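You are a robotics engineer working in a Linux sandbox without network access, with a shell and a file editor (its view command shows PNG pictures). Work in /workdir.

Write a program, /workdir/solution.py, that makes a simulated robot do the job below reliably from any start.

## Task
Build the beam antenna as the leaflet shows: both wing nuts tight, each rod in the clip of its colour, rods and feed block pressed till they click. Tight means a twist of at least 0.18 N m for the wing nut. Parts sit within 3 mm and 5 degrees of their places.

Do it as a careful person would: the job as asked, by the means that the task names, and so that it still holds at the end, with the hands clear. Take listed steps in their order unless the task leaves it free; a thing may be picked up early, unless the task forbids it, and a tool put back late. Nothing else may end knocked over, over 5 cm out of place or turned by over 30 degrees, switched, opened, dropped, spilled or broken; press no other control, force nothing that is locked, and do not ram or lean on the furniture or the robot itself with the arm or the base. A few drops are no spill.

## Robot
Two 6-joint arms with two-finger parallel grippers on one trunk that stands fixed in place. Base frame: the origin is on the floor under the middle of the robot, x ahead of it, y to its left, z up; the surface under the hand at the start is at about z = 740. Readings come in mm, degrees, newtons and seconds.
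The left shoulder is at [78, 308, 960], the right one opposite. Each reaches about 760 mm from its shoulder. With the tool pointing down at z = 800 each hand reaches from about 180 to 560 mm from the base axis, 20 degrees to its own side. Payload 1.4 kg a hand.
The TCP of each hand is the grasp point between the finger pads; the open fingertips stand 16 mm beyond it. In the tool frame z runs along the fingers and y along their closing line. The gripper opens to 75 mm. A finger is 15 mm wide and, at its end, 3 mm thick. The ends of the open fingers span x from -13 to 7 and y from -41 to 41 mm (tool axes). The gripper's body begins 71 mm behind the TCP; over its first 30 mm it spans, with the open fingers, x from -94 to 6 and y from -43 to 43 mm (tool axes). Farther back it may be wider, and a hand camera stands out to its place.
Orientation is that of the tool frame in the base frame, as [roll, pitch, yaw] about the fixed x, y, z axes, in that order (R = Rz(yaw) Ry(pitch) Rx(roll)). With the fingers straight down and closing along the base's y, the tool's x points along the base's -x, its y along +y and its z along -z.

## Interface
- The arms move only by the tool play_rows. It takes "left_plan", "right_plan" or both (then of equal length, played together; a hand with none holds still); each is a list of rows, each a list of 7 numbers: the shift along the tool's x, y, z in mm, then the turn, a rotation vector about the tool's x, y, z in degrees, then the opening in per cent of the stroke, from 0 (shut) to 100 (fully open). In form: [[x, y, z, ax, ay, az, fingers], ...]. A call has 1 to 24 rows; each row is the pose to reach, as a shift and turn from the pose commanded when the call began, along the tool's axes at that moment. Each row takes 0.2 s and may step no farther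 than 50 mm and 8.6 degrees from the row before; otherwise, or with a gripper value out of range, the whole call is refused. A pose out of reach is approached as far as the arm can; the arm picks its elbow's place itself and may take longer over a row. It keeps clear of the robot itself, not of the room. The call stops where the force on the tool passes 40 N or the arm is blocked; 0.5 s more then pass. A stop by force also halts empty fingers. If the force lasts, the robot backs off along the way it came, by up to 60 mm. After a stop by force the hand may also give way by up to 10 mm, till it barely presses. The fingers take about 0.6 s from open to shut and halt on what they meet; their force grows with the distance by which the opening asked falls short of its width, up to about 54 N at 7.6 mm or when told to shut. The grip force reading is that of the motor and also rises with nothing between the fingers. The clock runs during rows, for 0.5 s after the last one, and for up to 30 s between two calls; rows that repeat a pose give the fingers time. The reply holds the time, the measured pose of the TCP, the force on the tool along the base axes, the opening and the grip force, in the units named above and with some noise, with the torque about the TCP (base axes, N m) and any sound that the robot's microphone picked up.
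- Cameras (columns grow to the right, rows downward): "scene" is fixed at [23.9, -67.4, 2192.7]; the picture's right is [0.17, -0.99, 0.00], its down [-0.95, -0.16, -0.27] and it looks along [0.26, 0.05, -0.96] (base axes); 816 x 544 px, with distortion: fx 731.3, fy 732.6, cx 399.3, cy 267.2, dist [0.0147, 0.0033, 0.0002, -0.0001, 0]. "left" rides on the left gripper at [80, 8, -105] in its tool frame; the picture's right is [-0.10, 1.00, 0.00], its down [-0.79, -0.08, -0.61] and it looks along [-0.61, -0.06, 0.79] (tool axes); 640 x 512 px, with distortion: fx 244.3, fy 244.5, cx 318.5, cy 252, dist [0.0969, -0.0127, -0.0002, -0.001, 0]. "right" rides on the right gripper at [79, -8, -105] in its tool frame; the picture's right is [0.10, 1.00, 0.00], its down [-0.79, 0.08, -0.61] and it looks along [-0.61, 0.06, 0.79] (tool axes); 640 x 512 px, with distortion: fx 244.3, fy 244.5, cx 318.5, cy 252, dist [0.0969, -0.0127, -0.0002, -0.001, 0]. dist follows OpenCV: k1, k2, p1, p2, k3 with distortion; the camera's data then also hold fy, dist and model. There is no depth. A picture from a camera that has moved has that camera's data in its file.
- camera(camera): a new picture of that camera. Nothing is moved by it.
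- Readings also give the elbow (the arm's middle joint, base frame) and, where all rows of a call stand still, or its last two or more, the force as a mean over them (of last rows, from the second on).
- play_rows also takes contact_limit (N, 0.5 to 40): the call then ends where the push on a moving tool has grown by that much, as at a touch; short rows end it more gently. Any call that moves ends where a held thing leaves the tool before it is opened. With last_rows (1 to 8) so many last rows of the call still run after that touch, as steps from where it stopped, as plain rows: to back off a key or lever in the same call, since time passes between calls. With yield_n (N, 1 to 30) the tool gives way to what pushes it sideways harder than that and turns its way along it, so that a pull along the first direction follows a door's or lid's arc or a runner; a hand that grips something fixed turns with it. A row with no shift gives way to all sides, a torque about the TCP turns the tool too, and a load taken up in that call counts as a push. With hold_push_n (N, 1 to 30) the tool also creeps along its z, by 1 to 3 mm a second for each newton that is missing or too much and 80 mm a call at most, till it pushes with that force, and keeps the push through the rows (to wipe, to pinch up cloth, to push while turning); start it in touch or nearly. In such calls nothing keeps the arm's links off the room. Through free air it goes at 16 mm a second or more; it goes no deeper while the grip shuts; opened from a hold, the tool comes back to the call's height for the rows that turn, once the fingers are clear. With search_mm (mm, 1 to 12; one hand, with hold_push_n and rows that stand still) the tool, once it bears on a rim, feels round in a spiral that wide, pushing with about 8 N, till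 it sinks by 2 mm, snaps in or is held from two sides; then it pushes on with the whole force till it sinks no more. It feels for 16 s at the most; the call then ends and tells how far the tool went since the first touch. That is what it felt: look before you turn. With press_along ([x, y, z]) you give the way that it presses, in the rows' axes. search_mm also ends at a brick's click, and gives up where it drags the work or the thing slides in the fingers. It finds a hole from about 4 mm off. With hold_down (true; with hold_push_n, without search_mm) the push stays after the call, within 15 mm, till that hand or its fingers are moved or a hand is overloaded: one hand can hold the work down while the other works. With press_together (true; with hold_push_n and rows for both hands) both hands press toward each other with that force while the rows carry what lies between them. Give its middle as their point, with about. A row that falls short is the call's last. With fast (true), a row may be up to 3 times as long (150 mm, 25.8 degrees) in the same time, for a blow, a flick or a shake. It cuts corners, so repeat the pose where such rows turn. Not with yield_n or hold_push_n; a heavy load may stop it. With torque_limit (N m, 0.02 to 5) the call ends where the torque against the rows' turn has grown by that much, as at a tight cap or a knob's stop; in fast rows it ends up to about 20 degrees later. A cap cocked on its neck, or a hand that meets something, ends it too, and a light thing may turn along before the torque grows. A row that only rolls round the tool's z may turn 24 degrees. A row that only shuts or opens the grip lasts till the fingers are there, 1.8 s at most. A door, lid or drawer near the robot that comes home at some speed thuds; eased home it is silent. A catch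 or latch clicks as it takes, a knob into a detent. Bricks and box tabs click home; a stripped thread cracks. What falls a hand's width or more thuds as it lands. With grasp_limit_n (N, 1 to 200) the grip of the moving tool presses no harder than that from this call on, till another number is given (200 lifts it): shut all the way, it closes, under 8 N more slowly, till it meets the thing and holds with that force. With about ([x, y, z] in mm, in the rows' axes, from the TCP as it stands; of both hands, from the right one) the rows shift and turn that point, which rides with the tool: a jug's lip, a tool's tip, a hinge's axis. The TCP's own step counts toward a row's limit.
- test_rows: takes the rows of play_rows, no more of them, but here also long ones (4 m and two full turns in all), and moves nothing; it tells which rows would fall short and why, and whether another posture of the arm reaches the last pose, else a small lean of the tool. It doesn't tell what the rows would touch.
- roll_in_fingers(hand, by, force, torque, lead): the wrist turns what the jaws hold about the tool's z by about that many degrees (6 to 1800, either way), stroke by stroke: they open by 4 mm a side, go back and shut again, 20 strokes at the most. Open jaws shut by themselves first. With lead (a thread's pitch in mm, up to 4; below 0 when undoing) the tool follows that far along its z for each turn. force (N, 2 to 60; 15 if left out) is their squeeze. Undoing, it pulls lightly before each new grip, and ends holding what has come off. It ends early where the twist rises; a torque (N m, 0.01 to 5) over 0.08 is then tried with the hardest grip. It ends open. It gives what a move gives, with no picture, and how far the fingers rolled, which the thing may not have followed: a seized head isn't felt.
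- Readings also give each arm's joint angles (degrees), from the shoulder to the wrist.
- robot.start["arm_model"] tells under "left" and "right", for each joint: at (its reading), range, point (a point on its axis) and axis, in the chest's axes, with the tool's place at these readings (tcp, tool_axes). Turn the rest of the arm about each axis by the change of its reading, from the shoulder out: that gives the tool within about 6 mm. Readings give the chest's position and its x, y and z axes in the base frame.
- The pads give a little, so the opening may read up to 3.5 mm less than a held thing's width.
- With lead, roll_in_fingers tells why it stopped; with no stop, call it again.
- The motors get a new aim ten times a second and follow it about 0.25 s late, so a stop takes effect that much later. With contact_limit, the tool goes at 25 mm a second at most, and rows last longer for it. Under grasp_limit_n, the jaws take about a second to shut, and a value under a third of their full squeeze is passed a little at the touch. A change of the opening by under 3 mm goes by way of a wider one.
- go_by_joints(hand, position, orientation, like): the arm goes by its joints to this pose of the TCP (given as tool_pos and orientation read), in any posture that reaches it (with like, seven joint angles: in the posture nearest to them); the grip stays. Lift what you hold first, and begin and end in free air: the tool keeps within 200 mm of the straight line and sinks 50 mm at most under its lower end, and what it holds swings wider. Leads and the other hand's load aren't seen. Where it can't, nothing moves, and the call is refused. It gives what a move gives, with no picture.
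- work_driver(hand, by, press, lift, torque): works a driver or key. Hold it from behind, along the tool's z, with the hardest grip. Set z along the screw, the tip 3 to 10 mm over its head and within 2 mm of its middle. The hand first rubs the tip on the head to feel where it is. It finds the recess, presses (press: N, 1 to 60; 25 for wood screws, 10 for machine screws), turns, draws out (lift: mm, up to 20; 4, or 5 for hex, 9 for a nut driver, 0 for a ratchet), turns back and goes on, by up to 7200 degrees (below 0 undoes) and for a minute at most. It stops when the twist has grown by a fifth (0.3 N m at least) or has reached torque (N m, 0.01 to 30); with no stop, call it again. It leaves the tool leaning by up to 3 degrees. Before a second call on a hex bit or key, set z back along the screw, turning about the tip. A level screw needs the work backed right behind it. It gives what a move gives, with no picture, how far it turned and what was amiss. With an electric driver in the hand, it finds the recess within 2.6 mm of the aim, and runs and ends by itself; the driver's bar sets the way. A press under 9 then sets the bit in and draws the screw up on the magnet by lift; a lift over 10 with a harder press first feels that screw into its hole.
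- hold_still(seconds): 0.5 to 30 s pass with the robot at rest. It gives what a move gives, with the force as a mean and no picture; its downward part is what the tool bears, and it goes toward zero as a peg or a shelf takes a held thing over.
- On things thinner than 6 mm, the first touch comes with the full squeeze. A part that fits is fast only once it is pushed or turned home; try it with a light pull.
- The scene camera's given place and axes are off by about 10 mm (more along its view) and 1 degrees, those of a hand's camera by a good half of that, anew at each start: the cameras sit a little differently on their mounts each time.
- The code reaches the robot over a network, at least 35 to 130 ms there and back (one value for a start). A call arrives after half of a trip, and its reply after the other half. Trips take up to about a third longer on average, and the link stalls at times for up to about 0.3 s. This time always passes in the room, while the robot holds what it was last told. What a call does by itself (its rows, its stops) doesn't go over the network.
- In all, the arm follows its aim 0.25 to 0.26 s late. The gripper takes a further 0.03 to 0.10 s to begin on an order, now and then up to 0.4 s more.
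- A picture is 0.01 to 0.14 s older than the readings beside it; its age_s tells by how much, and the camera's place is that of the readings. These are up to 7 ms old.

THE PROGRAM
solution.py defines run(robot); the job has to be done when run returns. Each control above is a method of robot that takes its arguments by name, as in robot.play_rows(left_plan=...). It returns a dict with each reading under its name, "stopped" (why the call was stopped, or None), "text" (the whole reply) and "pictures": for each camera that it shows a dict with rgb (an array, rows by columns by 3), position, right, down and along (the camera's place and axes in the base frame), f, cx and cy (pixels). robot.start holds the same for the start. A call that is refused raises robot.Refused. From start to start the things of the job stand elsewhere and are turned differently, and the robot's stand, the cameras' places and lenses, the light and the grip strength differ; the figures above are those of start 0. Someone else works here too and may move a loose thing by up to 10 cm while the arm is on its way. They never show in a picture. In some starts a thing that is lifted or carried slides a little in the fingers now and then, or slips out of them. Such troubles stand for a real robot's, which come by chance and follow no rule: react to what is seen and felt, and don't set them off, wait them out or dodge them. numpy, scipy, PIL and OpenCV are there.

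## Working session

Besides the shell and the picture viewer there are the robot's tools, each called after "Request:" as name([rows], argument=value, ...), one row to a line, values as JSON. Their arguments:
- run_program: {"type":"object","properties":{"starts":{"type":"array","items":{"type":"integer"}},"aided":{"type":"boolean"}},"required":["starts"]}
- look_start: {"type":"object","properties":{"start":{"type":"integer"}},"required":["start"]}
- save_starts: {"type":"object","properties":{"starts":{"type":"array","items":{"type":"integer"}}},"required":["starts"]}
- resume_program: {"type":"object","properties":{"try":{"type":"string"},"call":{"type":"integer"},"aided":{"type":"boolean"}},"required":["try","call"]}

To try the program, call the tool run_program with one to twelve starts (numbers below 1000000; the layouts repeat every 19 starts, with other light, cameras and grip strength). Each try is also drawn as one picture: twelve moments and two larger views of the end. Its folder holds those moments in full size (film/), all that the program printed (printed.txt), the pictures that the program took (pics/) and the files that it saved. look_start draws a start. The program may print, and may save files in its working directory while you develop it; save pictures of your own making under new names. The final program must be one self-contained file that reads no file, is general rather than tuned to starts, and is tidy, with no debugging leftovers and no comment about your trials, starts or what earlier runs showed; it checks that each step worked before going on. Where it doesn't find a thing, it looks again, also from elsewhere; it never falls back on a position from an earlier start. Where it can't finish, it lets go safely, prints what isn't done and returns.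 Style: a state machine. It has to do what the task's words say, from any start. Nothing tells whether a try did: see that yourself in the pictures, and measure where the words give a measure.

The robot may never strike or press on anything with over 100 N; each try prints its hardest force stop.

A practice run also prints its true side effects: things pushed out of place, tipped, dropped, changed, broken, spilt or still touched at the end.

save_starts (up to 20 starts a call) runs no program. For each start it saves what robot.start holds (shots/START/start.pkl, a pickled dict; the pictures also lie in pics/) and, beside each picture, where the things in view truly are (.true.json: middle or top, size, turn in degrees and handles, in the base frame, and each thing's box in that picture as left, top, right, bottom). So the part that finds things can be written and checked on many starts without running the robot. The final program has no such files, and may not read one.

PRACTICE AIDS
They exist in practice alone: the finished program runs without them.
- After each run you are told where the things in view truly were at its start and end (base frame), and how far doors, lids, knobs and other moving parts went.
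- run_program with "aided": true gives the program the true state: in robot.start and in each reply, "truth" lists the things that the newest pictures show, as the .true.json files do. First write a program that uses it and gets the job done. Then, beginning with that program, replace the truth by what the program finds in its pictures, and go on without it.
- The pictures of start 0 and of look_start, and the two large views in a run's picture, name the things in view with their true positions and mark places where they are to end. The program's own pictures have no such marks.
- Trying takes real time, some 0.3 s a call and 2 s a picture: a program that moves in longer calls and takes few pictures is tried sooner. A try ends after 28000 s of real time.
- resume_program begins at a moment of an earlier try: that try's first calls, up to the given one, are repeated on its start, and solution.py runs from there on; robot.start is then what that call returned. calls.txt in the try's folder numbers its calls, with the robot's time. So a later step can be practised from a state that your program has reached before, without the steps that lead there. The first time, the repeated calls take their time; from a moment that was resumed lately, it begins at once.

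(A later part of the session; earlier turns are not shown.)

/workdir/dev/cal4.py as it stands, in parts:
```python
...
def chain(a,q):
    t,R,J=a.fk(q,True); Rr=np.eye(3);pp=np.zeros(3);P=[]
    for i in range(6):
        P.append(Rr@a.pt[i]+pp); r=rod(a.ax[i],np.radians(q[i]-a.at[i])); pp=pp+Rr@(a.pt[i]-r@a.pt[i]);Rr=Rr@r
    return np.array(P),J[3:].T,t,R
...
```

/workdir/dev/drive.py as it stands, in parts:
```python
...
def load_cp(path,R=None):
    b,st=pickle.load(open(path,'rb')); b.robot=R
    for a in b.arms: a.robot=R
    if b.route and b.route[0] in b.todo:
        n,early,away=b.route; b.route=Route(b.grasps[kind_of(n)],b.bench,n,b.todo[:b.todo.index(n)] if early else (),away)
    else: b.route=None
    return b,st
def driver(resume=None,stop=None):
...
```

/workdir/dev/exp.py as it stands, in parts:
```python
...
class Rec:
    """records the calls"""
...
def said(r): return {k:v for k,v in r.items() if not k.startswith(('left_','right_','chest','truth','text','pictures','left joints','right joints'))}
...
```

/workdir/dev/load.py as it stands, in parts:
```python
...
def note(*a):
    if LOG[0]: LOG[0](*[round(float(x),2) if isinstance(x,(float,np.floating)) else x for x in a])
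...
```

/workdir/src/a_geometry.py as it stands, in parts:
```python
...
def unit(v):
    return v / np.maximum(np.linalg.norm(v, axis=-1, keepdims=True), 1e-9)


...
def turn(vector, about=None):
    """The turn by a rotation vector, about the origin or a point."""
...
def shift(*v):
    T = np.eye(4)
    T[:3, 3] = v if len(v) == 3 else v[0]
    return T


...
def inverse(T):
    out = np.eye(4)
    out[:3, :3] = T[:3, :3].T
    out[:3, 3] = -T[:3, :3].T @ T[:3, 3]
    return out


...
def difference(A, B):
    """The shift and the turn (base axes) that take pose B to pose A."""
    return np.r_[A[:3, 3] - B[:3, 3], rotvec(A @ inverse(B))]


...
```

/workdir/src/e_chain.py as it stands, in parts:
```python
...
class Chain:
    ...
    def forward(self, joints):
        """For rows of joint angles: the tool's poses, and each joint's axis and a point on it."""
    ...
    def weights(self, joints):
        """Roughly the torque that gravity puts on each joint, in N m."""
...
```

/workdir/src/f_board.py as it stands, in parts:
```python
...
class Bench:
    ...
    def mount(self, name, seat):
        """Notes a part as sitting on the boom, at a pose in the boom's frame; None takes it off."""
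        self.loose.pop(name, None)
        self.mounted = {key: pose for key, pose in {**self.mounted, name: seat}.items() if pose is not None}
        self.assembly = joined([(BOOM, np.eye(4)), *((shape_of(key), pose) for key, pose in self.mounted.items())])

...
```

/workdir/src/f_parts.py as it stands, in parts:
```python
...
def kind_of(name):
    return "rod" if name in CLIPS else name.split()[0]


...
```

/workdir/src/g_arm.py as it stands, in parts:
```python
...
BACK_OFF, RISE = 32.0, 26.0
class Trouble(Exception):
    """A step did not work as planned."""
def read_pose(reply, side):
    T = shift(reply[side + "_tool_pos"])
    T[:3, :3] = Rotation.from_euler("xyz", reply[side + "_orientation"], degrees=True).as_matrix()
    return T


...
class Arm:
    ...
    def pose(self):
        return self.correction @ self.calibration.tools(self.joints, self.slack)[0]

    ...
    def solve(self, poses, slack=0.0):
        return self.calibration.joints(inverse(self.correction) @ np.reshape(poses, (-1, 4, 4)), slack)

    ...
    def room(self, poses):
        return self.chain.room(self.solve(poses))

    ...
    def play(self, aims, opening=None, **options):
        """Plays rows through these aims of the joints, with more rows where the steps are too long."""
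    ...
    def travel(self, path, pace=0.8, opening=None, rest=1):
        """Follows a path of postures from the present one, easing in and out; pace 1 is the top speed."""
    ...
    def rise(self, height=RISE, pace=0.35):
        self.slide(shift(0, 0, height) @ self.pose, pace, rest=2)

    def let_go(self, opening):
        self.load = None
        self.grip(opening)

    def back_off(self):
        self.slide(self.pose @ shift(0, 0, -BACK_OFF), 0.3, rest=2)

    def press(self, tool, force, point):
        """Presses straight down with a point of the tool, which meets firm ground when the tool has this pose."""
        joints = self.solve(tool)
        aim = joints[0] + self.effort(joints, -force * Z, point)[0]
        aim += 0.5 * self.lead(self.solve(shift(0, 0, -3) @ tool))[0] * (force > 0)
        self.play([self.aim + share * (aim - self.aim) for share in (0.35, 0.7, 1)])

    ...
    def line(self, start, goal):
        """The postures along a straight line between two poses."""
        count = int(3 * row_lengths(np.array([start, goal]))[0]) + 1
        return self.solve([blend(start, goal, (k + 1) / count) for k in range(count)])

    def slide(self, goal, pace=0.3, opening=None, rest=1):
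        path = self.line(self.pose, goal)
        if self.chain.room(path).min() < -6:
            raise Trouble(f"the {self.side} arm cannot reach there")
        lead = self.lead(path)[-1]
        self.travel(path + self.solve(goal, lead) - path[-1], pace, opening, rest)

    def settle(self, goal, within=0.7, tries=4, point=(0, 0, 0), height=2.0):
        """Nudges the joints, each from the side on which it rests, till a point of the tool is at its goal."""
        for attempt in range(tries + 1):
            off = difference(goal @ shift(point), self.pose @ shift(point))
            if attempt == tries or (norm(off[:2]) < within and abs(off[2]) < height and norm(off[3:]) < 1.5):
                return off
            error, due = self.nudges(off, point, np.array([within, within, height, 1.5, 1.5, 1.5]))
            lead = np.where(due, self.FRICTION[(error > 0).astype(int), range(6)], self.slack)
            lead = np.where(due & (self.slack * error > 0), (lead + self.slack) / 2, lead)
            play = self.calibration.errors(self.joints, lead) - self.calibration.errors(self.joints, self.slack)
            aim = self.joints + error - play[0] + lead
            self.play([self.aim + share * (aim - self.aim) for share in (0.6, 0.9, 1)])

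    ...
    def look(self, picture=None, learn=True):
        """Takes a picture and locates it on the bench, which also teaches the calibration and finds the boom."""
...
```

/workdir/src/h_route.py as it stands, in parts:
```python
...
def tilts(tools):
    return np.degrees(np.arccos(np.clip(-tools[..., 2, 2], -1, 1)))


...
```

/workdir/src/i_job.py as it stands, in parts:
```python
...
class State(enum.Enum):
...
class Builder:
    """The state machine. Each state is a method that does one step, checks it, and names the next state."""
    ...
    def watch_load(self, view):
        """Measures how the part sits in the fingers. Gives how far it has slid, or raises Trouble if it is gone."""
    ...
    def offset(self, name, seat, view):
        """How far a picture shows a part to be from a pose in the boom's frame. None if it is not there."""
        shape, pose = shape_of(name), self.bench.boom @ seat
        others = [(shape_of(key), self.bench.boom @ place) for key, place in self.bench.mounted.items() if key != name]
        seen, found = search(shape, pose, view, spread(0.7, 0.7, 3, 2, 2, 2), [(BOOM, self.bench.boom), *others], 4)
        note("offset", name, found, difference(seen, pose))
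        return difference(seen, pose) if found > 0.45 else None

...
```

```bash
cd /workdir; grep -n "==" runs/024_start0/log.txt | awk '{printf "%s %s%s %s %s; ", $1,$2,"",$4,$5}' | sed 's/[0-9]*:\[//g' | fold -w 220; echo; grep -E "line up|down|on rim|press|offset|== INSERT" runs/024_start0/log.txt | cut -c1-150 | sed -n 1,200p | grep -v "line up" | head -120
```

```text
0 0] LOCATE None; 2 4.8] SURVEY None; 27 43.6] SEEK cpu; 31 71.4] SEEK cpu; 31 71.4] CHOOSE cpu; 31 71.4] PICK bracket; 43 93.9] CARRY bracket; 45 97.3] INSERT bracket; 55 108.0] INSERT bracket; 78 133.0] CHOOSE cpu; 78 
133.0] PICK nut; 87 146.6] CARRY nut; 89 150.9] START_NUT nut; 102 166.9] TIGHTEN nut; 111 187.0] TIGHTEN nut; 120 206.7] TIGHTEN nut; 129 226.3] TIGHTEN nut; 139 247.0] TIGHTEN nut; 148 267.6] TIGHTEN nut; 157 287.1] TI
GHTEN nut; 166 306.9] TIGHTEN nut; 175 326.8] TIGHTEN nut; 184 346.2] TIGHTEN nut; 193 365.7] TIGHTEN nut; 203 386.8] TIGHTEN nut; 217 408.6] CHOOSE cpu; 217 408.6] PICK nut; 228 423.1] CARRY nut; 230 427.0] START_NUT nu
t; 247 446.8] TIGHTEN nut; 258 468.9] TIGHTEN nut; 267 488.6] TIGHTEN nut; 276 508.4] TIGHTEN nut; 285 528.0] TIGHTEN nut; 294 547.6] TIGHTEN nut; 303 567.2] TIGHTEN nut; 312 587.1] TIGHTEN nut; 322 607.8] TIGHTEN nut; 3
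31 627.4] TIGHTEN nut; 340 647.1] TIGHTEN nut; 351 670.3] TIGHTEN nut; 364 692.0] CHOOSE cpu; 364 692.0] PICK black; 376 707.0] CARRY black; 378 711.7] INSERT black; 394 728.6] CHOOSE cpu; 394 728.6] PICK white; 398 739.
9] SEEK cpu; 402 747.3] SEEK cpu; 402 747.3] CHOOSE cpu; 402 747.3] PICK white; 413 762.6] CARRY white; 415 766.8] INSERT white; 437 790.4] INSERT white; 459 813.7] INSERT white; 483 839.2] CHOOSE cpu; 483 839.2] PICK fe
ed; 495 856.3] CARRY feed; 497 859.8] INSERT feed; 518 881.1] INSERT feed; 540 903.8] CHOOSE cpu; 540 903.8] PICK brown; 549 922.3] CARRY brown; 551 926.9] INSERT brown; 575 951.7] CHOOSE cpu; 575 951.7] PICK red; 588 97
4.3] CARRY red; 590 978.3] INSERT red; 611 1000.1] INSERT red; 631 1020.1] INSERT red; 655 1045.2] CHOOSE cpu; 655 1045.2] PICK orange; 666 1063.6] CARRY orange; 668 1067.6] INSERT orange; 682 1083.0] CHOOSE cpu; 682 108
3.0] PICK yellow; 693 1102.6] CARRY yellow; 695 1107.3] INSERT yellow; 714 1127.5] CHOOSE cpu; 714 1127.5] PICK green; 725 1148.2] CARRY green; 727 1153.4] PUT_DOWN green; 733 1159.6] CHOOSE cpu; 733 1159.6] PICK green; 
746 1181.4] CARRY green; 748 1184.8] INSERT green; 761 1197.8] INSERT green; 780 1216.4] INSERT green; 800 1236.0] INSERT green; 819 1254.2] INSERT green; 835 1269.5] INSERT green; 855 1289.4] INSERT green; 875 1309.4] I
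NSERT green; 879 1313.5] INSERT green; 899 1333.5] INSERT green; 919 1353.4] INSERT green; 934 1368.5] INSERT green; 943 1377.7] INSERT green; 958 1392.8] INSERT green; 973 1408.2] CHOOSE cpu; 973 1408.2] PICK blue; 985 
1425.9] CARRY blue; 987 1430.4] INSERT blue; 1002 1445.7] INSERT blue; 1022 1466.0] INSERT blue; 1040 1484.2] INSERT blue; 1058 1502.0] INSERT blue; 1078 1522.2] INSERT blue; 1098 1542.3] INSERT blue; 1115 1558.9] INSERT
 blue; 1135 1579.0] INSERT blue; 1155 1599.3] INSERT blue; 1176 1620.9] INSERT blue; 1196 1640.8] INSERT blue; 1206 1651.2] INSERT blue; 1226 1671.5] INSERT blue; 1246 1691.5] INSERT blue; 1269 1715.5] CHOOSE cpu; 1269 1
715.5] INSPECT blue; 1276 1730.4] FINISH blue; 
[45 97.3] == INSERT bracket cpu 32
[53 106.3]    down [-1.07  0.46  9.79 -0.08  0.19  0.02] [1.4 0.6 5.8] False
[54 106.3]    on rim [-2.12  0.3  11.47 -0.03  0.4  -0.06]
[55 108.0] == INSERT bracket cpu 32
[73 127.4]    down [ 0.3   0.63 -0.64  0.29  0.11  0.27] [1.2 1.2 1.9] False
[74 128.5]    press 3 [ 0.56  0.94 -0.45  0.1   0.11  0.24] [ 1.7 -1.   1.9] False
[78 133.0]    offset bracket 0.72 [-0.2   0.03  0.28  0.08  0.22  0.11]
[378 711.7] == INSERT black cpu 46
[389 722.9]    down [ 1.75 -0.28 -0.43 -0.26 -0.41  0.07] [-1.5  1.5  2.3] True
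[390 724.1]    press 5 [ 1.55 -0.43 -1.19 -0.15 -0.12  0.06] [-2.3  1.3  3.9] True
[394 728.6]    offset black 0.82 [ 0.28 -0.08  0.75 -0.13 -0.26  0.01]
[415 766.8] == INSERT white cpu 49
[435 788.7]    down [-2.86 -0.65  8.48  0.01  0.16  0.2 ] [0.1 0.4 6.4] False
[436 788.7]    on rim [-2.43 -1.48  9.15 -0.02  0.14  0.17]
[437 790.4] == INSERT white cpu 50
[457 812.0]    down [-0.59 -2.16  8.08 -0.5  -0.45  0.1 ] [-0.5  1.1  6.2] False
[458 812.0]    on rim [-0.82 -2.17  9.22 -0.5  -0.61  0.28]
[459 813.7] == INSERT white cpu 52
[477 832.4]    down [-0.01  0.15  3.24  0.   -0.49  0.34] [0.  0.2 1. ] False
[478 833.5]    press 5 [-0.77  1.2   0.1   0.08 -0.39  0.47] [0.3 1.  6.2] True
[479 834.7]    press 9 [-2.19  1.11 -1.06 -0.1  -0.19  0.54] [-1.5 -1.6  8.3] True
[483 839.2]    offset white 0.69 [ 0.52  0.24  1.1   0.19 -0.62  0.38]
[497 859.8] == INSERT feed cpu 55
[516 879.4]    down [-2.02 -0.43  6.77  0.11 -0.16  0.23] [ 0.6 -1.3  2.8] False
[517 879.4]    on rim [-1.75 -0.84  7.6   0.17 -0.14  0.27]
[518 881.1] == INSERT feed cpu 56
[534 897.0]    down [ 0.6   0.33  2.12  0.37 -0.39 -0.13] [0.5 0.5 0.6] False
[535 898.2]    press 5 [-1.02  0.83 -0.46  0.12 -0.25  0.08] [-1.3 -1.1  4.4] True
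[536 899.3]    press 9 [-0.2  -1.36 -1.63 -0.04  0.26 -0.07] [-0.9 -1.3  8.7] True
[540 903.8]    offset feed 0.84 [ 0.62 -0.26  0.85 -0.22  0.42  0.08]
[551 926.9] == INSERT brown cpu 58
[569 944.9]    down [ 0.27  0.11  0.95 -0.14  0.3  -0.08] [ 0.8 -0.1  2.5] False
[570 946.1]    press 5 [-1.   -1.62  0.01 -0.05  0.07 -0.18] [ 3.2 -2.2  5.5] True
[571 947.3]    press 9 [-0.47  0.72 -1.72  0.04  0.16  0.09] [ 0.3 -0.5  8.5] True
[575 951.7]    offset brown 0.81 [ 0.68 -0.21  0.2  -0.09  0.25  0.09]
[590 978.3] == INSERT red cpu 59
[609 998.4]    down [-2.21 -1.32  7.53 -0.27  0.14  0.21] [-0.9  0.6  7.3] False
[610 998.4]    on rim [-1.96 -1.44  8.39 -0.43  0.12  0.06]
[611 1000.1] == INSERT red cpu 60
[629 1018.5]    down [-1.96 -1.39  7.68 -0.27  0.35  0.13] [0.1 0.1 7.3] False
[630 1018.5]    on rim [-2.19 -1.35  8.39 -0.4   0.39  0.18]
[631 1020.1] == INSERT red cpu 62
[649 1038.3]    down [-0.04 -0.18  1.26  0.23 -0.27  0.25] [ 0.4 -0.3  1.6] False
[650 1039.5]    press 5 [ 0.07 -0.58  0.03  0.18 -0.25  0.19] [0.9 2.1 5.9] True
[651 1040.7]    press 9 [-1.02 -0.08 -0.84 -0.16 -0.28  0.32] [2.4 0.5 9.3] True
[655 1045.2]    offset red 0.79 [ 0.33  0.23  0.76  0.83 -0.17  0.24]
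[668 1067.6] == INSERT orange cpu 63
[676 1076.2]    down [ 0.44 -0.1   1.45 -0.14 -0.03  0.07] [-0.4 -0.6  2.2] False
[677 1077.3]    press 5 [-0.82 -0.92 -0.84 -0.09  0.26 -0.14] [ 1.  -2.1  5.5] True
[678 1078.5]    press 9 [-0.75 -0.28 -2.13 -0.09  0.37 -0.21] [ 0.9 -4.2 10.6] True
[682 1083.0]    offset orange 0.8 [ 0.65  0.12  0.85  0.5  -0.02  0.03]
[695 1107.3] == INSERT yellow cpu 64
[709 1121.9]    down [-1.19  0.07  0.33  0.13 -0.02  0.19] [ 0.1 -0.2  1.3] True
[710 1123.0]    press 5 [-1.4  -0.05 -0.13  0.14 -0.14  0.06] [0.8 1.5 7.4] True
[714 1127.5]    offset yellow 0.75 [-0.12  0.16  0.57  0.29  0.01  0.13]
[748 1184.8] == INSERT green cpu 68
[759 1196.1]    down [-3.43 -1.06  7.09  0.1   0.24  0.01] [-1.   0.2  4.8] False
[760 1196.1]    on rim [-3.69 -1.26  8.45  0.09  0.32 -0.02]
[761 1197.8] == INSERT green cpu 69
[778 1214.7]    down [-2.43 -0.41  7.15  0.04  0.49 -0.16] [ 2.5 -0.4  8. ] False
[779 1214.7]    on rim [-3.27 -0.9   8.15 -0.08  0.63 -0.12]
[780 1216.4] == INSERT green cpu 70
[798 1234.3]    down [-1.71  0.01  7.17  0.29  0.6  -0.17] [1.7 0.8 7.3] False
[799 1234.3]    on rim [-2.66 -0.73  7.99  0.12  0.81 -0.12]
[800 1236.0] == INSERT green cpu 71
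[817 1252.6]    down [-4.48  0.17  7.18  0.17  0.67 -0.03] [1.3 0.2 8. ] False
[818 1252.6]    on rim [-4.86 -0.92  7.9   0.1   0.91 -0.11]
[819 1254.2] == INSERT green cpu 71
[833 1267.8]    down [-4.7   0.18  6.76 -0.17  0.78  0.27] [0.8 0.3 6.4] False
[834 1267.8]    on rim [-5.35  0.09  7.91 -0.14  0.95  0.24]
[835 1269.5] == INSERT green cpu 72
[853 1287.7]    down [-2.26 -1.83  7.1   0.04  0.09 -0.08] [1.4 0.1 6.6] False
[854 1287.7]    on rim [-3.15 -2.3   7.86 -0.06  0.28 -0.04]
[855 1289.4] == INSERT green cpu 73
[873 1307.7]    down [-1.23 -0.3   6.75 -0.11  0.48  0.3 ] [-0.5  0.7  4.6] False
[874 1307.7]    on rim [-2.52 -0.79  7.83 -0.2   0.68  0.27]
[875 1309.4] == INSERT green cpu 74
[877 1311.6]    down [-5.54 -1.25  6.88 -0.14  0.34  0.15] [1.  0.6 6.3] False
[878 1311.6]    on rim [-6.44 -0.92  7.85 -0.15  0.6   0.14]
[879 1313.5] == INSERT green cpu 75
[897 1331.7]    down [-2.95 -1.56  6.77  0.08  0.49 -0.08] [ 1.4 -0.4  6.5] False
[898 1331.7]    on rim [-4.14 -1.61  7.92  0.04  0.76 -0.02]
[899 1333.5] == INSERT green cpu 76
[917 1351.7]    down [-3.59 -1.22  7.05  0.08  0.69 -0.15] [ 1.7 -0.7  7.4] False
[918 1351.7]    on rim [-4.35 -1.55  7.88  0.11  0.93 -0.08]
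[919 1353.4] == INSERT green cpu 77
[932 1366.8]    down [-1.72 -0.4   6.82  0.02  0.34 -0.04] [1.9 1.4 5.4] False
[933 1366.8]    on rim [-2.67 -0.96  7.84 -0.03  0.61 -0.02]
[934 1368.5] == INSERT green cpu 77
[941 1375.7]    down [-4.29 -1.62  6.86 -0.23  0.4   0.01] [0.6 0.8 6.6] False
[942 1375.7]    on rim [-4.98 -2.02  7.93 -0.2   0.57  0.02]
[943 1377.7] == INSERT green cpu 78
[956 1391.1]    down [-2.76  0.79  6.8  -0.12  0.38  0.54] [1.8 0.2 6. ] False
[957 1391.1]    on rim [-3.64  0.2   7.82 -0.14  0.63  0.44]
[958 1392.8] == INSERT green cpu 79
[967 1401.4]    down [ 0.32  1.33  0.74  0.09 -0.29  0.15] [-0.8 -0.9  1. ] False
[968 1402.6]    press 5 [ 0.87  1.21 -0.69  0.12 -0.35  0.19] [ 1.7 -0.4  6.1] True
[969 1403.7]    press 9 [ 0.8   1.58 -1.11  0.12 -0.37  0.2 ] [ 2.7 -0.2  8.9] True
```

```bash
cd /workdir; cat > dev/t19.py <<'E'
from drive import *
run=sys.argv[1]; n0=int(sys.argv[2]); n1=int(sys.argv[3])
b,st=load_cp(f'/workdir/runs/{run}/cp/{n0}.pkl'); calls=pickle.load(open(f'/workdir/runs/{run}/calls.pkl','rb'))
a=b.arm; T=a.chain.forward(a.aim)[0][0]; q0=a.joints; aim0=a.aim
print(a.side,a.joints,a.chain.weights(a.joints))
for n in range(n0,n1):
    name,k,r=calls[n]
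    if name!='play_rows': continue
    row=np.array(k[a.side+'_plan'][-1]); T=T@shift(row[:3])@turn(row[3:6]); aim=a.chain.solve(T[None])[0]
    P=read_pose(r,a.side); q=a.chain.solve(P[None])[0]
    print(n+1,len(k[a.side+'_plan']),'daim',aim-aim0,'dq',q-q0,'slack',aim-q,'dP',(P-a.chain.forward(q0)[0][0])[:3,3].round(1))
    q0,aim0=q,aim
E
cd dev; python t19.py 024_start0 800 880
```

```text
right [13.67 45.35 76.61 56.97 89.88 14.96] [[0.   9.01 4.24 0.02 0.   0.  ]]
802 3 daim [ 0.12  1.92 -0.09 -0.    0.    0.  ] dq [ 0.19  0.08  0.16 -0.28  0.22  0.09] slack [ 0.15  1.02 -0.85  0.39  0.09  0.19] dP [-0.1  0.8 -1.3]
803 3 daim [ 0.   -0.    0.    0.07  0.21 -0.  ] dq [ 0.01  0.1  -0.11  0.11 -0.03  0.01] slack [ 0.15  0.92 -0.74  0.36  0.33  0.18] dP [-0.1  0.1 -0.2]
804 3 daim [ 0.    0.   -0.    0.07  0.15 -0.  ] dq [-0.03 -0.08  0.19  0.1   0.05  0.07] slack [ 0.18  1.   -0.93  0.32  0.43  0.11] dP [-1.2 -0.6 -0.1]
805 3 daim [ 0.   -0.    0.01 -0.    0.    0.  ] dq [ 0.04  0.    0.02 -0.02 -0.   -0.06] slack [ 0.14  1.   -0.94  0.34  0.43  0.18] dP [-0.1  0.2 -0.1]
807 3 daim [ 0.    0.    0.04  0.   -0.02 -0.  ] dq [-0.05  0.   -0.    0.    0.    0.05] slack [ 0.19  1.   -0.9   0.34  0.41  0.13] dP [ 0.1 -0.3 -0. ]
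808 3 daim [ 0.   -0.    0.05 -0.   -0.    0.  ] dq [ 0.05  0.18 -0.14  0.05 -0.03 -0.05] slack [ 0.14  0.82 -0.71  0.29  0.43  0.18] dP [ 0.   0.4 -0.7]
809 3 daim [-0.   -0.   -0.19  0.23  0.2   0.  ] dq [-0.02 -0.01  0.02 -0.01 -0.   -0.02] slack [ 0.17  0.83 -0.93  0.53  0.63  0.2 ] dP [ 0.  -0.2 -0. ]
810 3 daim [-0.    0.   -0.08  0.1  -0.01 -0.  ] dq [-0.13  0.02  0.03  0.07  0.07  0.07] slack [ 0.3   0.81 -1.04  0.56  0.55  0.14] dP [-0.2 -1.2 -0.2]
812 3 daim [ 0.   -0.    0.02 -0.   -0.07  0.  ] dq [ 0.1   0.04 -0.09  0.05 -0.   -0.  ] slack [ 0.21  0.77 -0.94  0.51  0.48  0.14] dP [0.  0.7 0.1]
813 3 daim [-0.   -0.   -0.16  0.18  0.15 -0.  ] dq [-0.02  0.06 -0.34  0.28 -0.   -0.02] slack [ 0.22  0.71 -0.76  0.4   0.63  0.16] dP [ 0.6 -0.   1. ]
814 3 daim [-0.    0.    0.04  0.    0.03 -0.  ] dq [ 0.   -0.04  0.1  -0.16  0.03  0.  ] slack [ 0.22  0.75 -0.81  0.56  0.64  0.16] dP [ 0.2 -0.  -0.2]
815 3 daim [-0.    0.   -0.01  0.05  0.01  0.  ] dq [-0.01  0.08 -0.12  0.14 -0.03 -0.01] slack [ 0.23  0.68 -0.7   0.47  0.68  0.16] dP [-0.1 -0.  -0. ]
817 6 daim [-0.88  0.75  2.68 -3.41 -1.17  0.23] dq [-0.43 -0.04  1.2  -0.98 -0.46  0.07] slack [-0.22  1.46  0.78 -1.96 -0.03  0.32] dP [-2.  -2.2 -4.5]
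819 5 daim [ 0.92 -2.75 -2.33  2.79  0.66 -0.79] dq [ 0.35 -0.2  -0.83  0.79  0.27 -0.45] slack [ 0.35 -1.09 -0.73  0.05  0.36 -0.01] dP [1.3 1.7 4.7]
821 4 daim [ 0.14  2.04 -0.19 -0.51 -0.    0.9 ] dq [ 0.27  0.29 -0.43 -0.12  0.18  0.27] slack [ 0.22  0.65 -0.48 -0.34  0.18  0.62] dP [ 1.8  2.1 -0.6]
823 3 daim [ 0.   -0.   -0.11 -0.    0.    0.32] dq [-0.07  0.02 -0.02 -0.24 -0.14  0.13] slack [ 0.29  0.63 -0.57 -0.1   0.32  0.81] dP [ 1.1  0.3 -0.2]
824 3 daim [ 0.   -0.   -0.19  0.95 -0.    0.  ] dq [ 0.   -0.04  0.27  0.23  0.19  0.51] slack [ 0.28  0.67 -1.03  0.62  0.13  0.3 ] dP [-2.2 -0.7 -0.6]
825 3 daim [ 0.05  0.   -0.18  0.11  0.    0.  ] dq [ 0.06  0.05 -0.32  0.36 -0.03 -0.04] slack [ 0.27  0.61 -0.89  0.37  0.16  0.34] dP [0.  0.5 1. ]
826 3 daim [ 0.   -0.   -0.04  0.    0.   -0.  ] dq [ 0.01  0.01 -0.01  0.    0.    0.01] slack [ 0.26  0.61 -0.93  0.37  0.16  0.33] dP [ 0.   0.1 -0. ]
828 3 daim [ 0.01  0.   -0.05  0.   -0.    0.  ] dq [ 0.02  0.06 -0.1   0.04  0.    0.02] slack [ 0.25  0.55 -0.87  0.32  0.16  0.31] dP [ 0.2  0.2 -0. ]
829 3 daim [-0.    0.    0.03  0.    0.13 -0.  ] dq [ 0.07 -0.12  0.09 -0.13  0.15  0.07] slack [ 0.18  0.68 -0.94  0.46  0.14  0.24] dP [0.3 0.2 0.4]
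830 3 daim [-0.   -0.    0.13 -0.    0.2   0.  ] dq [-0.04 -0.01  0.22 -0.09  0.07  0.06] slack [ 0.21  0.68 -1.03  0.55  0.27  0.18] dP [-0.7 -0.6 -0.8]
831 3 daim [ 0.05 -0.    0.03 -0.   -0.   -0.  ] dq [ 0.05  0.08  0.2   0.04  0.01 -0.05] slack [ 0.22  0.61 -1.2   0.51  0.26  0.23] dP [-1.5 -0.1 -1.2]
833 6 daim [-0.94  1.01  2.3  -2.96 -1.01 -0.95] dq [-0.44  0.09  0.57 -0.48 -0.47 -0.64] slack [-0.28  1.53  0.53 -1.97 -0.28 -0.08] dP [-0.9 -2.5 -2.8]
835 5 daim [-0.13 -2.91 -1.96  2.63  0.78  0.47] dq [-0.2  -0.43 -0.24  0.43  0.27  0.1 ] slack [-0.22 -0.95 -1.19  0.22  0.22  0.28] dP [ 1.1 -1.9  4. ]
837 4 daim [ 0.74  2.01 -0.11 -0.56 -0.77 -0.78] dq [ 0.35  0.21 -0.74 -0.28 -0.3  -0.15] slack [ 0.17  0.85 -0.56 -0.05 -0.25 -0.35] dP [3.8 4.3 1. ]
838 3 daim [-0.88  0.   -0.    0.72 -0.   -0.  ] dq [-0.34 -0.    0.11  0.22  0.02 -0.24] slack [-0.38  0.85 -0.67  0.45 -0.26 -0.11] dP [-0.8 -2.9 -0.2]
839 3 daim [-0.04  0.    0.02  0.   -0.   -0.  ] dq [-0.16  0.03  0.03 -0.07 -0.   -0.16] slack [-0.27  0.82 -0.68  0.52 -0.26  0.05] dP [ 0.3 -1.2 -0.4]
840 3 daim [ 0.    0.   -0.13  0.15  0.    0.71] dq [-0.01 -0.09  0.13 -0.05  0.01  0.59] slack [-0.26  0.91 -0.95  0.72 -0.27  0.16] dP [-0.3  0.3  0.1]
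841 3 daim [-0.    0.    0.01 -0.03 -0.    0.  ] dq [ 0.01  0.01 -0.05  0.16  0.07  0.01] slack [-0.27  0.9  -0.89  0.53 -0.34  0.15] dP [-0.4 -0.2  0.2]
843 3 daim [-0.    0.   -0.02 -0.   -0.05  0.  ] dq [ 0.01  0.01 -0.01  0.    0.    0.01] slack [-0.29  0.89 -0.9   0.52 -0.39  0.14] dP [ 0.   0.1 -0. ]
844 3 daim [0.01 0.   0.04 0.   0.   0.  ] dq [-0.01 -0.01  0.01 -0.   -0.   -0.01] slack [-0.27  0.9  -0.88  0.53 -0.39  0.15] dP [ 0.  -0.1 -0. ]
845 3 daim [-0.   -0.    0.02 -0.   -0.   -0.  ] dq [-0.04  0.01  0.02 -0.06 -0.1   0.06] slack [-0.23  0.89 -0.88  0.59 -0.29  0.09] dP [ 0.1  0.1 -0.2]
846 3 daim [-0.02  0.    0.04  0.   -0.   -0.  ] dq [0.05 0.06 0.12 0.04 0.04 0.05] slack [-0.3   0.82 -0.96  0.55 -0.34  0.04] dP [-1.  -0.  -0.8]
848 3 daim [-0.   -0.   -0.17 -0.   -0.05  0.  ] dq [-0.01 -0.04  0.1  -0.06 -0.   -0.01] slack [-0.3   0.87 -1.22  0.61 -0.39  0.05] dP [-0.2 -0.1 -0.1]
849 3 daim [ 0.    0.   -0.05  0.   -0.05  0.  ] dq [-0.06  0.17 -0.31  0.18 -0.22 -0.16] slack [-0.23  0.7  -0.97  0.42 -0.22  0.21] dP [0.5 0.2 0.1]
850 3 daim [-0.   -0.   -0.21  0.12 -0.08 -0.  ] dq [-0.05 -0.   -0.23  0.24 -0.   -0.05] slack [-0.18  0.7  -0.95  0.3  -0.3   0.26] dP [ 0.4 -0.3  1. ]
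851 3 daim [ 0.   -0.   -0.05 -0.   -0.17 -0.  ] dq [-0.01  0.1  -0.31  0.22 -0.   -0.01] slack [-0.18  0.6  -0.68  0.08 -0.47  0.26] dP [0.6 0.1 0.6]
853 7 daim [ 0.94  0.81  2.84 -3.16  1.13 -0.74] dq [ 0.42 -0.45  2.02 -1.9   0.29 -0.18] slack [ 0.34  1.86  0.14 -1.18  0.36 -0.3 ] dP [-2.8  1.4 -5.3]
855 5 daim [ 0.11 -2.88 -2.07  2.62 -0.72  0.8 ] dq [ 0.21 -0.62 -0.33  1.11 -0.15  0.21] slack [ 0.24 -0.4  -1.6   0.33 -0.21  0.29] dP [-1.8  1.7  6.1]
857 4 daim [-0.9   2.33 -0.77  0.42  0.71  0.02] dq [-0.34  0.96 -0.97 -0.04  0.22 -0.04] slack [-0.32  0.97 -1.4   0.79  0.28  0.35] dP [ 4.  -2.2 -3.2]
858 3 daim [-0.03 -0.   -0.22  0.03  0.    0.  ] dq [-0.05  0.1  -0.31  0.12  0.03 -0.05] slack [-0.3   0.87 -1.31  0.71  0.26  0.4 ] dP [ 1.1 -0.2  0.5]
859 3 daim [-0.   -0.   -0.12  0.1  -0.    0.  ] dq [-0.01  0.04 -0.17  0.23 -0.03 -0.01] slack [-0.3   0.83 -1.25  0.58  0.28  0.4 ] dP [-0.1 -0.   0.5]
860 3 daim [0.   0.   0.05 0.   0.   0.  ] dq [-0.05  0.   -0.    0.    0.    0.05] slack [-0.25  0.83 -1.2   0.58  0.28  0.35] dP [ 0.1 -0.3 -0. ]
861 3 daim [-0.   -0.    0.03 -0.   -0.    0.26] dq [ 0.02  0.05 -0.09  0.1   0.2   0.52] slack [-0.27  0.78 -1.08  0.48  0.08  0.09] dP [ 0.1 -0.  -0. ]
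863 3 daim [ 0.97 -0.   -0.08 -0.    0.   -0.  ] dq [ 0.33 -0.05  0.03 -0.02 -0.1  -0.07] slack [ 0.37  0.83 -1.19  0.5   0.18  0.16] dP [-0.7  2.5  0.2]
864 3 daim [ 0.03 -0.   -0.02 -0.    0.    0.  ] dq [ 0.01  0.01  0.   -0.01  0.    0.01] slack [ 0.38  0.81 -1.21  0.51  0.18  0.14] dP [ 0.   0.1 -0.1]
865 3 daim [ 0.01  0.   -0.01  0.   -0.    0.  ] dq [ 0.14  0.09 -0.16  0.07  0.    0.04] slack [ 0.25  0.72 -1.05  0.44  0.18  0.1 ] dP [ 0.1  1.1 -0. ]
866 3 daim [ 0.   -0.   -0.02 -0.    0.24  0.  ] dq [ 0.06 -0.05  0.03 -0.12  0.25 -0.04] slack [ 0.19  0.77 -1.1   0.56  0.17  0.14] dP [ 0.5 -0.2  0.1]
868 3 daim [ 0.    0.    0.01  0.    0.12 -0.  ] dq [-0.03  0.01 -0.02  0.01 -0.   -0.03] slack [ 0.21  0.76 -1.07  0.55  0.29  0.17] dP [ 0.1 -0.2 -0. ]
869 3 daim [-0.   -0.   -0.06  0.05  0.13  0.  ] dq [ 0.01  0.03 -0.05  0.26  0.14  0.11] slack [ 0.21  0.73 -1.09  0.33  0.28  0.06] dP [-0.8 -0.5  0.1]
870 3 daim [ 0.    0.   -0.11  0.    0.   -0.  ] dq [-0.03  0.06 -0.09  0.03 -0.   -0.03] slack [ 0.24  0.66 -1.1   0.31  0.28  0.1 ] dP [ 0.3 -0.2 -0.1]
871 3 daim [ 0.04 -0.   -0.06 -0.   -0.   -0.  ] dq [ 0.02 -0.03 -0.18  0.08 -0.07  0.02] slack [ 0.26  0.7  -0.99  0.22  0.35  0.08] dP [0.6 0.5 0.9]
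873 7 daim [-1.    0.98  2.6  -2.83 -1.15 -0.89] dq [-0.43  0.15  1.02 -0.89 -0.5  -0.73] slack [-0.3   1.52  0.59 -1.72 -0.3  -0.08] dP [-1.8 -2.7 -5.1]
875 5 daim [ 0.91 -3.31 -1.25  2.22  0.72  0.66] dq [ 0.46 -1.24  0.3   0.29  0.28  0.16] slack [ 0.15 -0.54 -0.96  0.22  0.14  0.42] dP [-0.6  2.5  7.5]
877 7 daim [-0.72  2.44  2.82 -2.98 -0.72  0.13] dq [-0.33  0.09  1.7  -1.33 -0.23  0.07] slack [-0.23  1.81  0.16 -1.42 -0.36  0.48] dP [-3.6 -2.6 -7.4]
879 6 daim [ 0.75 -0.75 -2.68  2.95  0.74 -0.09] dq [ 0.32  0.39 -1.63  1.3   0.19  0.12] slack [ 0.2   0.67 -0.9   0.23  0.19  0.27] dP [2.3 2.4 3.9]
```

```bash
cd /workdir; python - <<'E'
import re
p='src/g_arm.py'; s=open(p).read()
old=s[s.index('    def slide(self'):s.index('    def settle(self')]
new='''    def slide(self, goal, pace=0.3, opening=None, rest=1, via=()):
        path = np.vstack([self.line(*ends) for ends in zip((self.pose, *via), (*via, goal))])
        if self.chain.room(path).min() < -6:
            raise Trouble(f"the {self.side} arm cannot reach there")
        lead = self.lead(path)[-1]
        self.travel(path + self.solve(goal, lead) - path[-1], pace, opening, rest)

'''
open(p,'w').write(s.replace(old,new))
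E
cat > dev/e20.py <<'E'
"""tapping experiment: rods only"""
from drive import *
import drive
class T(Builder):
    go=False; aside_=np.zeros(2); reps=0; taps=0
    @property
    def todo(s): return [n for n in (ORDER[3:] if s.go else ORDER) if n not in s.bench.mounted]
    def choose(s):
        s.go=True; s.aside_=np.zeros(2); s.reps=0; s.taps=0
        if not s.todo or s.robot.t>750: return State.FINISH
        return Builder.choose(s)
    def insert(s):
        arm,name=s.arm,s.name; rim=RIMS[kind_of(name)]; R=s.robot
        if s.reps>=4 or s.taps>25 or arm.clicked and s.reps:
            held=arm.load[1]; tool=s.bench.boom@s.goal@inverse(held)
            arm.slide(shift(0,0,.5)@tool,.07)
            for f in (5,9,0): arm.press(tool,f,held[:3,3])
            arm.let_go(arm.opening+SPARE_OPENING); s.bench.mount(name,s.goal); arm.back_off(); s.offset(name,s.goal,arm.look()); return State.CHOOSE
        arm.clicked=False
        if s.taps==0 and s.reps==0: s.watch_load(arm.look())
        part=lambda z: shift(*s.aside_,z)@s.bench.boom@s.goal
        tool=lambda z: part(z)@inverse(arm.load[1])
        arm.slide(tool(rim+8),.2,rest=2)
        if s.watch_load(arm.look())>4:
            arm.rise(RISE-rim); return State.CARRY
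        off=lambda: difference(arm.pose@arm.load[1],s.bench.boom@s.goal)
        top=off(); mid=np.zeros(6); split=s.reps%2==1
        if split:
            arm.slide(tool(rim+2),.07,via=[tool(rim+4.5)]); mid=off()
            q=arm.solve(shift(0,0,rim-5.5-mid[2])@arm.pose)[0]-arm.solve(arm.pose)[0]
            arm.play([arm.aim+q*k for k in (.2,.45,.7,.9,1,1)])
        else: arm.slide(tool(rim-5.5),.07,via=[tool(rim+3)])
        end=off(); f=arm.force; v=arm.look(learn=False); cam=off(); ok=cam[2]<rim-2.2
        out=unit((arm.pose[:3,3]-arm.base)[:2])
        R.taplog.append(dict(name=name,rep=s.reps,tap=s.taps,aside=s.aside_.copy(),top=top,mid=mid,end=end,cam=cam,ok=ok,split=split,out=out,rim=rim,tilt=float(tilts(arm.pose)),joints=arm.joints,slack=arm.slack,force=f,side=arm.side,clicked=arm.clicked))
        pickle.dump(R.taplog,open('taps.pkl','wb')); note('tap',name,s.reps,s.taps,s.aside_,top[:3],mid[:3],end[:3],cam[:3],ok)
        if not ok:
            s.taps+=1; s.aside_=np.clip(s.aside_-.6*cam[:2],-4,4); return State.INSERT
        s.reps+=1; s.taps=0
        if s.reps<4 and not arm.clicked:
            arm.rise(12,.15); s.aside_=np.zeros(2)
            arm.slide(shift(*np.random.uniform(-2,2,2),0)@tool(rim+18),.3)
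        return State.INSERT
def run(robot):
    drive.Builder=T; Rec.taplog=[]
    driver()(robot)
E
cat > solution.py <<'E'
import sys; sys.path.insert(0,'/workdir/dev')
from e20 import run
E
grep -n "Builder" dev/drive.py; cd dev; python -c "import e20"
```

```text
43:            else: b=Builder(R)
```

```bash
cd /workdir; sed -n '/^\[3[0-9] /,/^\[60 /p' runs/024_start3/log.txt | cut -c1-190 | head -50; echo ....; sed -n '/^\[22[0-9] /,/^\[240 /p' runs/024_start3/log.txt | cut -c1-190 | head -40
```

```text
[31 79.6]    look right 0.84 [ 0.08  0.04 -0.09  0.02  0.07 -0.13] boom [0.2 0.  0. ]
[31 79.6]    seen nut 2 0.7 0.29 [-226.83 -248.83  749.25] 1.13
[31 79.6] == SEEK  cpu 36
[31 79.6] == CHOOSE  cpu 36
[31 79.6]    plan bracket 0.0 left 18.5 30.5 False 0.0
[31 79.6] == PICK bracket cpu 36
[35 92.3]    look left 0.76 [ 1.25 -0.08 -1.18  0.06  0.15  0.05] boom [-0.19 -0.03 -0.  ]
[35 92.3]    follow bracket 0.76 0.76 [-0.41 -0.08  0.01  0.06 -0.05  0.02] [-0.46 -0.11  0.13  0.47 -0.5   0.21]
[39 97.7]    at grasp [-0.12  0.88 -0.2   0.08 -0.05 -0.02] [-0.8 -1.4  1. ]
[41 99.3]    look left 0.73 [-0.19 -0.02 -0.03 -0.    0.1  -0.08] boom [-0.28 -0.15 -0.02]
[41 99.3]    grip 17.4 0.77 0.77 [-0.17 -0.61  0.12  0.03 -0.33  0.24] [-0.1  -0.02  0.26  0.42 -0.55  0.32]
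[42 101.4] == CARRY bracket cpu 37
[43 101.4]    look left 0.73 [ 0.08 -0.56 -0.53 -0.12 -0.05 -0.15] boom [-0.32 -0.03 -0.01]
[43 101.4]    load 0.71 0.7 17.4 [-0.04 -0.03 -0.07 -0.12 -0.14 -0.05] [-0.02 -0.06 -0.23 -0.23 -0.42 -0.08]
[43 101.4]    destination -0.4 True [  0.03 189.   785.7 ]
[44 104.1]    TROUBLE the left arm stopped: stopped in row 10 (left hand): the held thing left the tool; the commanded pose is now the measured one
[44 104.1] == RECOVER bracket cpu 37
[46 107.5]    LOST bracket [  1.32 189.77 836.71]
[46 107.5] == SEEK  cpu 37
[46 107.5]    truth ([-45.0, 99.0, 758.0], 72.0, 0)
[49 110.9]    look left 0.76 [ 0.07 -0.02 -0.01 -0.04 -0.19  0.01] boom [-0.04 -0.13  0.  ]
[51 114.5]    look left 0.76 [ 0.02  0.05  0.16 -0.04 -0.01 -0.01] boom [-0.02  0.02 -0.01]
[51 114.5]    seen bracket 0.72 0.21 [-44.69  98.92 757.59] 0.15
[51 114.5] == SEEK  cpu 38
[51 114.5]    truth ([-45.0, 99.0, 758.0], 72.0, 0)
[51 114.5] == CHOOSE  cpu 38
[51 114.5]    truth ([-45.0, 99.0, 758.0], 72.0, 0)
[51 114.5]    plan bracket 0.16 left 18.5 30.5 False 20.0
[51 114.5] == PICK bracket cpu 39
[54 121.0]    look left 0.71 [-0.51  0.56  0.05 -0.12 -0.04  0.03] boom [-0.33 -0.08 -0.03]
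[54 121.0]    follow bracket 0.69 0.7 [-0.21  0.15  0.01 -0.01 -0.27  0.16] [-0.11  0.08  0.1   0.22 -1.44  0.57]
[59 127.8]    at grasp [-2.7   1.66 -0.43  0.42  0.15  0.18] [-1.6  1.   0.5]
[61 129.4]    look left 0.69 [-0.22  0.23  0.14 -0.05  0.08  0.03] boom [-0.32 -0.08 -0.04]
[61 129.4]    grip 17.1 0.73 0.73 [-0.04 -0.38  0.07 -0.05 -0.51  0.16] [-0.08 -0.08  0.14  0.23 -0.49  0.36]
[62 131.4] == CARRY bracket cpu 39
[63 131.4]    look left 0.7 [-0.59 -0.23 -0.3  -0.05 -0.   -0.06] boom [-0.27 -0.08 -0.02]
[63 131.4]    load 0.71 0.73 17.1 [ 0.05 -0.01 -0.08 -0.13 -0.18 -0.08] [ 0.33 -0.   -0.61 -0.26 -0.34 -0.16]
[63 131.4]    destination -0.32 True [ -0.   189.02 785.69]
[64 135.0] == INSERT bracket cpu 40
[64 135.0]    truth ([-4.0, 191.0, 815.0], 90.0, 2)
[65 135.0]    look left 0.76 [-0.34 -0.71 -0.29 -0.05  0.05 -0.19] boom [0.09 0.1  0.03]
[65 135.0]    load 0.69 0.69 17.1 [ 0.01 -0.01 -0.07 -0.05  0.   -0.04] [ 0.27 -0.03 -0.53 -0.1   0.16 -0.05]
[65 135.0]    line up [ 4.55 -2.03 -8.82 -0.16 -1.17  0.  ]
[71 141.8]    look left 0.75 [-0.03  0.13 -0.08  0.   -0.01  0.07] boom [-0.01 -0.15  0.03]
[71 141.8]    load 0.7 0.69 17.1 [-0.02 -0.04 -0.02 -0.07 -0.03 -0.05] [-0.01 -0.06 -0.04 -0.13 -0.1  -0.1 ]
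[71 141.8]    line up [ 2.41 -2.35  2.17 -0.63 -0.42 -0.4 ]
[77 148.8]    look left 0.76 [ 0.02 -0.15  0.03 -0.1  -0.07  0.04] boom [-0.08 -0.01  0.03]
[77 148.8]    load 0.69 0.69 17.1 [ 0.02 -0.01 -0.03 -0.05 -0.01 -0.03] [ 0.21 -0.   -0.36 -0.02  0.04 -0.02]
[77 148.8]    line up [ 2.04 -0.32  1.67  0.4  -0.61  0.07]
[82 154.1]    look left 0.75 [-0.1  -0.27  0.01 -0.05 -0.02 -0.  ] boom [ 0.01 -0.    0.03]
....
[220 439.0]    wring 0.2 [-0.08  0.74 -0.03 -0.03  0.16  3.39] [-1.4  0.5  0.9]
[221 440.2]    wring 0.33 [ 0.13  0.69 -0.03  0.07  0.12  3.69] [-2.1  0.6 -0.7]
[222 441.4]    wring 0.4 [ 0.14  0.68  0.23 -0.02 -0.05  4.18] [ 0.8 -0.1  1.2]
[223 442.6]    wring 0.46 [0.11 0.46 0.02 0.05 0.17 4.68] [-2.   0.4 -0.3]
[223 442.6]    turned 34.11 True None [-2.   0.4 -0.3] [0.12 0.03 0.46]
[226 445.8]    look left 0.69 [ 0.19  0.12  0.16 -0.   -0.03 -0.  ] boom [0.25 2.44 0.01]
[226 445.8]    nut 0.56 790.68 [ 0.16 -0.05  0.18  0.01  0.06  0.84]
[226 445.8] == CHOOSE  cpu 48
[226 445.8]    truth ([-227.0, -249.0, 750.0], -115.0, 0) ([1.0, 220.0, 801.0], 93.0, 0)
[226 445.8]    plan nut 2 1.02 right 31.6 43.6 False 20.0
[226 445.8] == PICK nut 2 cpu 48
[229 452.7]    TROUBLE the right arm stopped: out of reach
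[229 452.7] == RECOVER nut 2 cpu 48
[229 452.7] == CHOOSE  cpu 48
[229 452.7]    truth ([-227.0, -249.0, 750.0], -115.0, 0) ([1.0, 220.0, 801.0], 93.0, 0)
[229 452.7]    plan nut 2 1.02 right 31.6 43.6 False 20.0
[229 452.7] == PICK nut 2 cpu 48
[231 454.8]    TROUBLE the right arm stopped: out of reach
[231 454.8] == RECOVER nut 2 cpu 48
[231 454.8] == CHOOSE  cpu 48
[231 454.8]    truth ([-227.0, -249.0, 750.0], -115.0, 0) ([1.0, 220.0, 801.0], 93.0, 0)
[231 454.8]    plan nut 2 1.02 right 31.6 43.6 False 20.0
[231 454.8] == PICK nut 2 cpu 48
[233 456.6]    TROUBLE the right arm stopped: out of reach
[233 456.6] == RECOVER nut 2 cpu 48
[233 456.6] == CHOOSE  cpu 48
[233 456.6]    truth ([-227.0, -249.0, 750.0], -115.0, 0) ([1.0, 220.0, 801.0], 93.0, 0)
[233 456.6]    plan nut 2 1.02 right 31.6 43.6 False 20.0
[233 456.6] == PICK nut 2 cpu 49
[235 458.4]    TROUBLE the right arm stopped: out of reach
[235 458.4] == RECOVER nut 2 cpu 49
[235 458.4] == CHOOSE  cpu 49
[235 458.4]    truth ([-227.0, -249.0, 750.0], -115.0, 0) ([1.0, 220.0, 801.0], 93.0, 0)
[235 458.4]    plan nut 2 1.02 right 31.6 43.6 False 20.0
[235 458.4] == PICK nut 2 cpu 49
[237 460.2]    TROUBLE the right arm stopped: out of reach
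[237 460.2] == RECOVER nut 2 cpu 49
[237 460.2] == CHOOSE  cpu 49
[237 460.2]    truth ([-227.0, -249.0, 750.0], -115.0, 0) ([1.0, 220.0, 801.0], 93.0, 0)
[237 460.2]    plan nut 2 1.02 right 31.6 43.6 False 20.0
```

```bash
cd /workdir/dev; cat > t20.py <<'E'
from drive import *
run=sys.argv[1]; calls=pickle.load(open(f'/workdir/runs/{run}/calls.pkl','rb')); c=0
for n,(name,k,r) in enumerate(calls):
    if 'out of reach' in r.get('text',''):
        side='left' if 'left_plan' in k else 'right'
        print(n+1,name,len(k.get(side+'_plan',[])),{a:b for a,b in said(r).items() if b},r[side+'_joint angles'],r[side+'_tool_pos'],r[side+'_orientation'],'other',r[('left' if side=='right' else 'right')+'_tool_pos']); c+=1
        if c>int(sys.argv[2]): break
E
python t20.py 024_start3 2;  python t20.py 024_start5 4; python - <<'E'
from drive import *
b,st=load_cp('/workdir/runs/024_start3/cp/226.pkl'); print(b.arms[1].chain.limits.T); b.choose(); p=b.plan; a=p.arm; P=b.bench.loose[b.name]@p.before
for T in (P,P@shift(0,0,-32),shift(0,0,26)@P@shift(0,0,-32)): print(a.solve(T),a.chain.forward(a.solve(T))[0][0][:3,3])
print(a.base)
E
```

```text
229 play_rows 12 {'t': 452.7, 'right hand out of reach, approached as far as the arm can': "row 6 (row 6: the arm would meet the robot's body; short by 9.0 mm and 1.0 degrees)"} [-17.0, -18.9, 0.0, 142.1, 39.9, 93.5, 9.7] [250.6, -361.3, 882.7] [-179.4, 17.1, 152.9] other [265.0, 471.6, 997.4]
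231 play_rows 8 {'t': 454.8, 'right hand out of reach, approached as far as the arm can': "row 2 (row 2: the arm would meet the robot's body; short by 19.0 mm and 2.0 degrees)"} [-17.0, -19.1, 0.0, 142.7, 39.5, 93.4, 9.6] [250.4, -360.7, 881.6] [-179.5, 17.3, 152.9] other [264.9, 471.6, 997.4]
233 play_rows 8 {'t': 456.6, 'right hand out of reach, approached as far as the arm can': "row 1 (row 1: the arm would meet the robot's body; short by 3.0 mm and 1.0 degrees)"} [-17.0, -19.1, 0.0, 142.7, 39.5, 93.5, 9.7] [250.4, -360.7, 881.5] [-179.5, 17.3, 152.9] other [264.6, 471.9, 997.3]
457 play_rows 15 {'t': 817.8, 'right hand out of reach, approached as far as the arm can': "row 4 (row 4: the arm would meet the robot's body; short by 9.0 mm and 9.0 degrees)"} [-29.9, -4.4, 0.0, 155.5, 23.9, 62.8, -65.3] [230.3, -351.2, 796.8] [172.8, 26.8, -145.1] other [263.0, 471.1, 997.6]
466 play_rows 6 {'t': 833.5, 'right hand out of reach, approached as far as the arm can': "row 3 (row 3: the arm would meet the robot's body; short by 9.0 mm and 0.0 degrees)"} [-32.0, -6.7, 0.0, 156.8, 25.5, 59.6, -73.1] [228.7, -348.7, 800.7] [175.1, 30.4, -139.0] other [262.7, 471.0, 997.6]
473 play_rows 14 {'t': 842.7, 'right hand out of reach, approached as far as the arm can': "row 3 (row 3: the arm would meet the robot's body; short by 3.0 mm and 3.0 degrees)"} [-30.6, -4.5, 0.0, 156.1, 23.6, 62.5, -65.7] [228.1, -351.5, 795.4] [172.7, 27.0, -145.5] other [262.6, 471.1, 997.9]
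482 play_rows 6 {'t': 858.4, 'right hand out of reach, approached as far as the arm can': "row 3 (row 3: the arm would meet the robot's body; short by 4.0 mm and 0.0 degrees)"} [-32.4, -4.8, 0.0, 157.1, 23.3, 59.8, -72.6] [229.0, -351.3, 794.9] [174.9, 30.1, -140.0] other [262.4, 471.0, 998.0]
487 play_rows 6 {'t': 865.4, 'right hand out of reach, approached as far as the arm can': "row 3 (row 3: the arm would meet the robot's body; short by 3.0 mm and 0.0 degrees)"} [-32.2, -5.5, 0.0, 157.5, 23.4, 59.4, -72.8] [229.2, -349.2, 795.8] [175.2, 30.5, -139.3] other [262.3, 471.0, 998.0]
[[-148.  -88.    2.  -88.    2. -118.]
 [ 173.  118.  175.   88.  178.  118.]]
[[ -8.18  -6.92 168.21  -2.37  94.95  13.5 ]] [ 227.97 -328.34  769.16]
[[ -6.88 -20.98 166.42  13.74  95.36  14.75]] [ 218.09 -323.5   798.52]
[[ -6.87 -27.5  162.21  24.53  95.36  14.75]] [ 218.36 -323.52  824.13]
[-392.17 -219.6   915.24]
```

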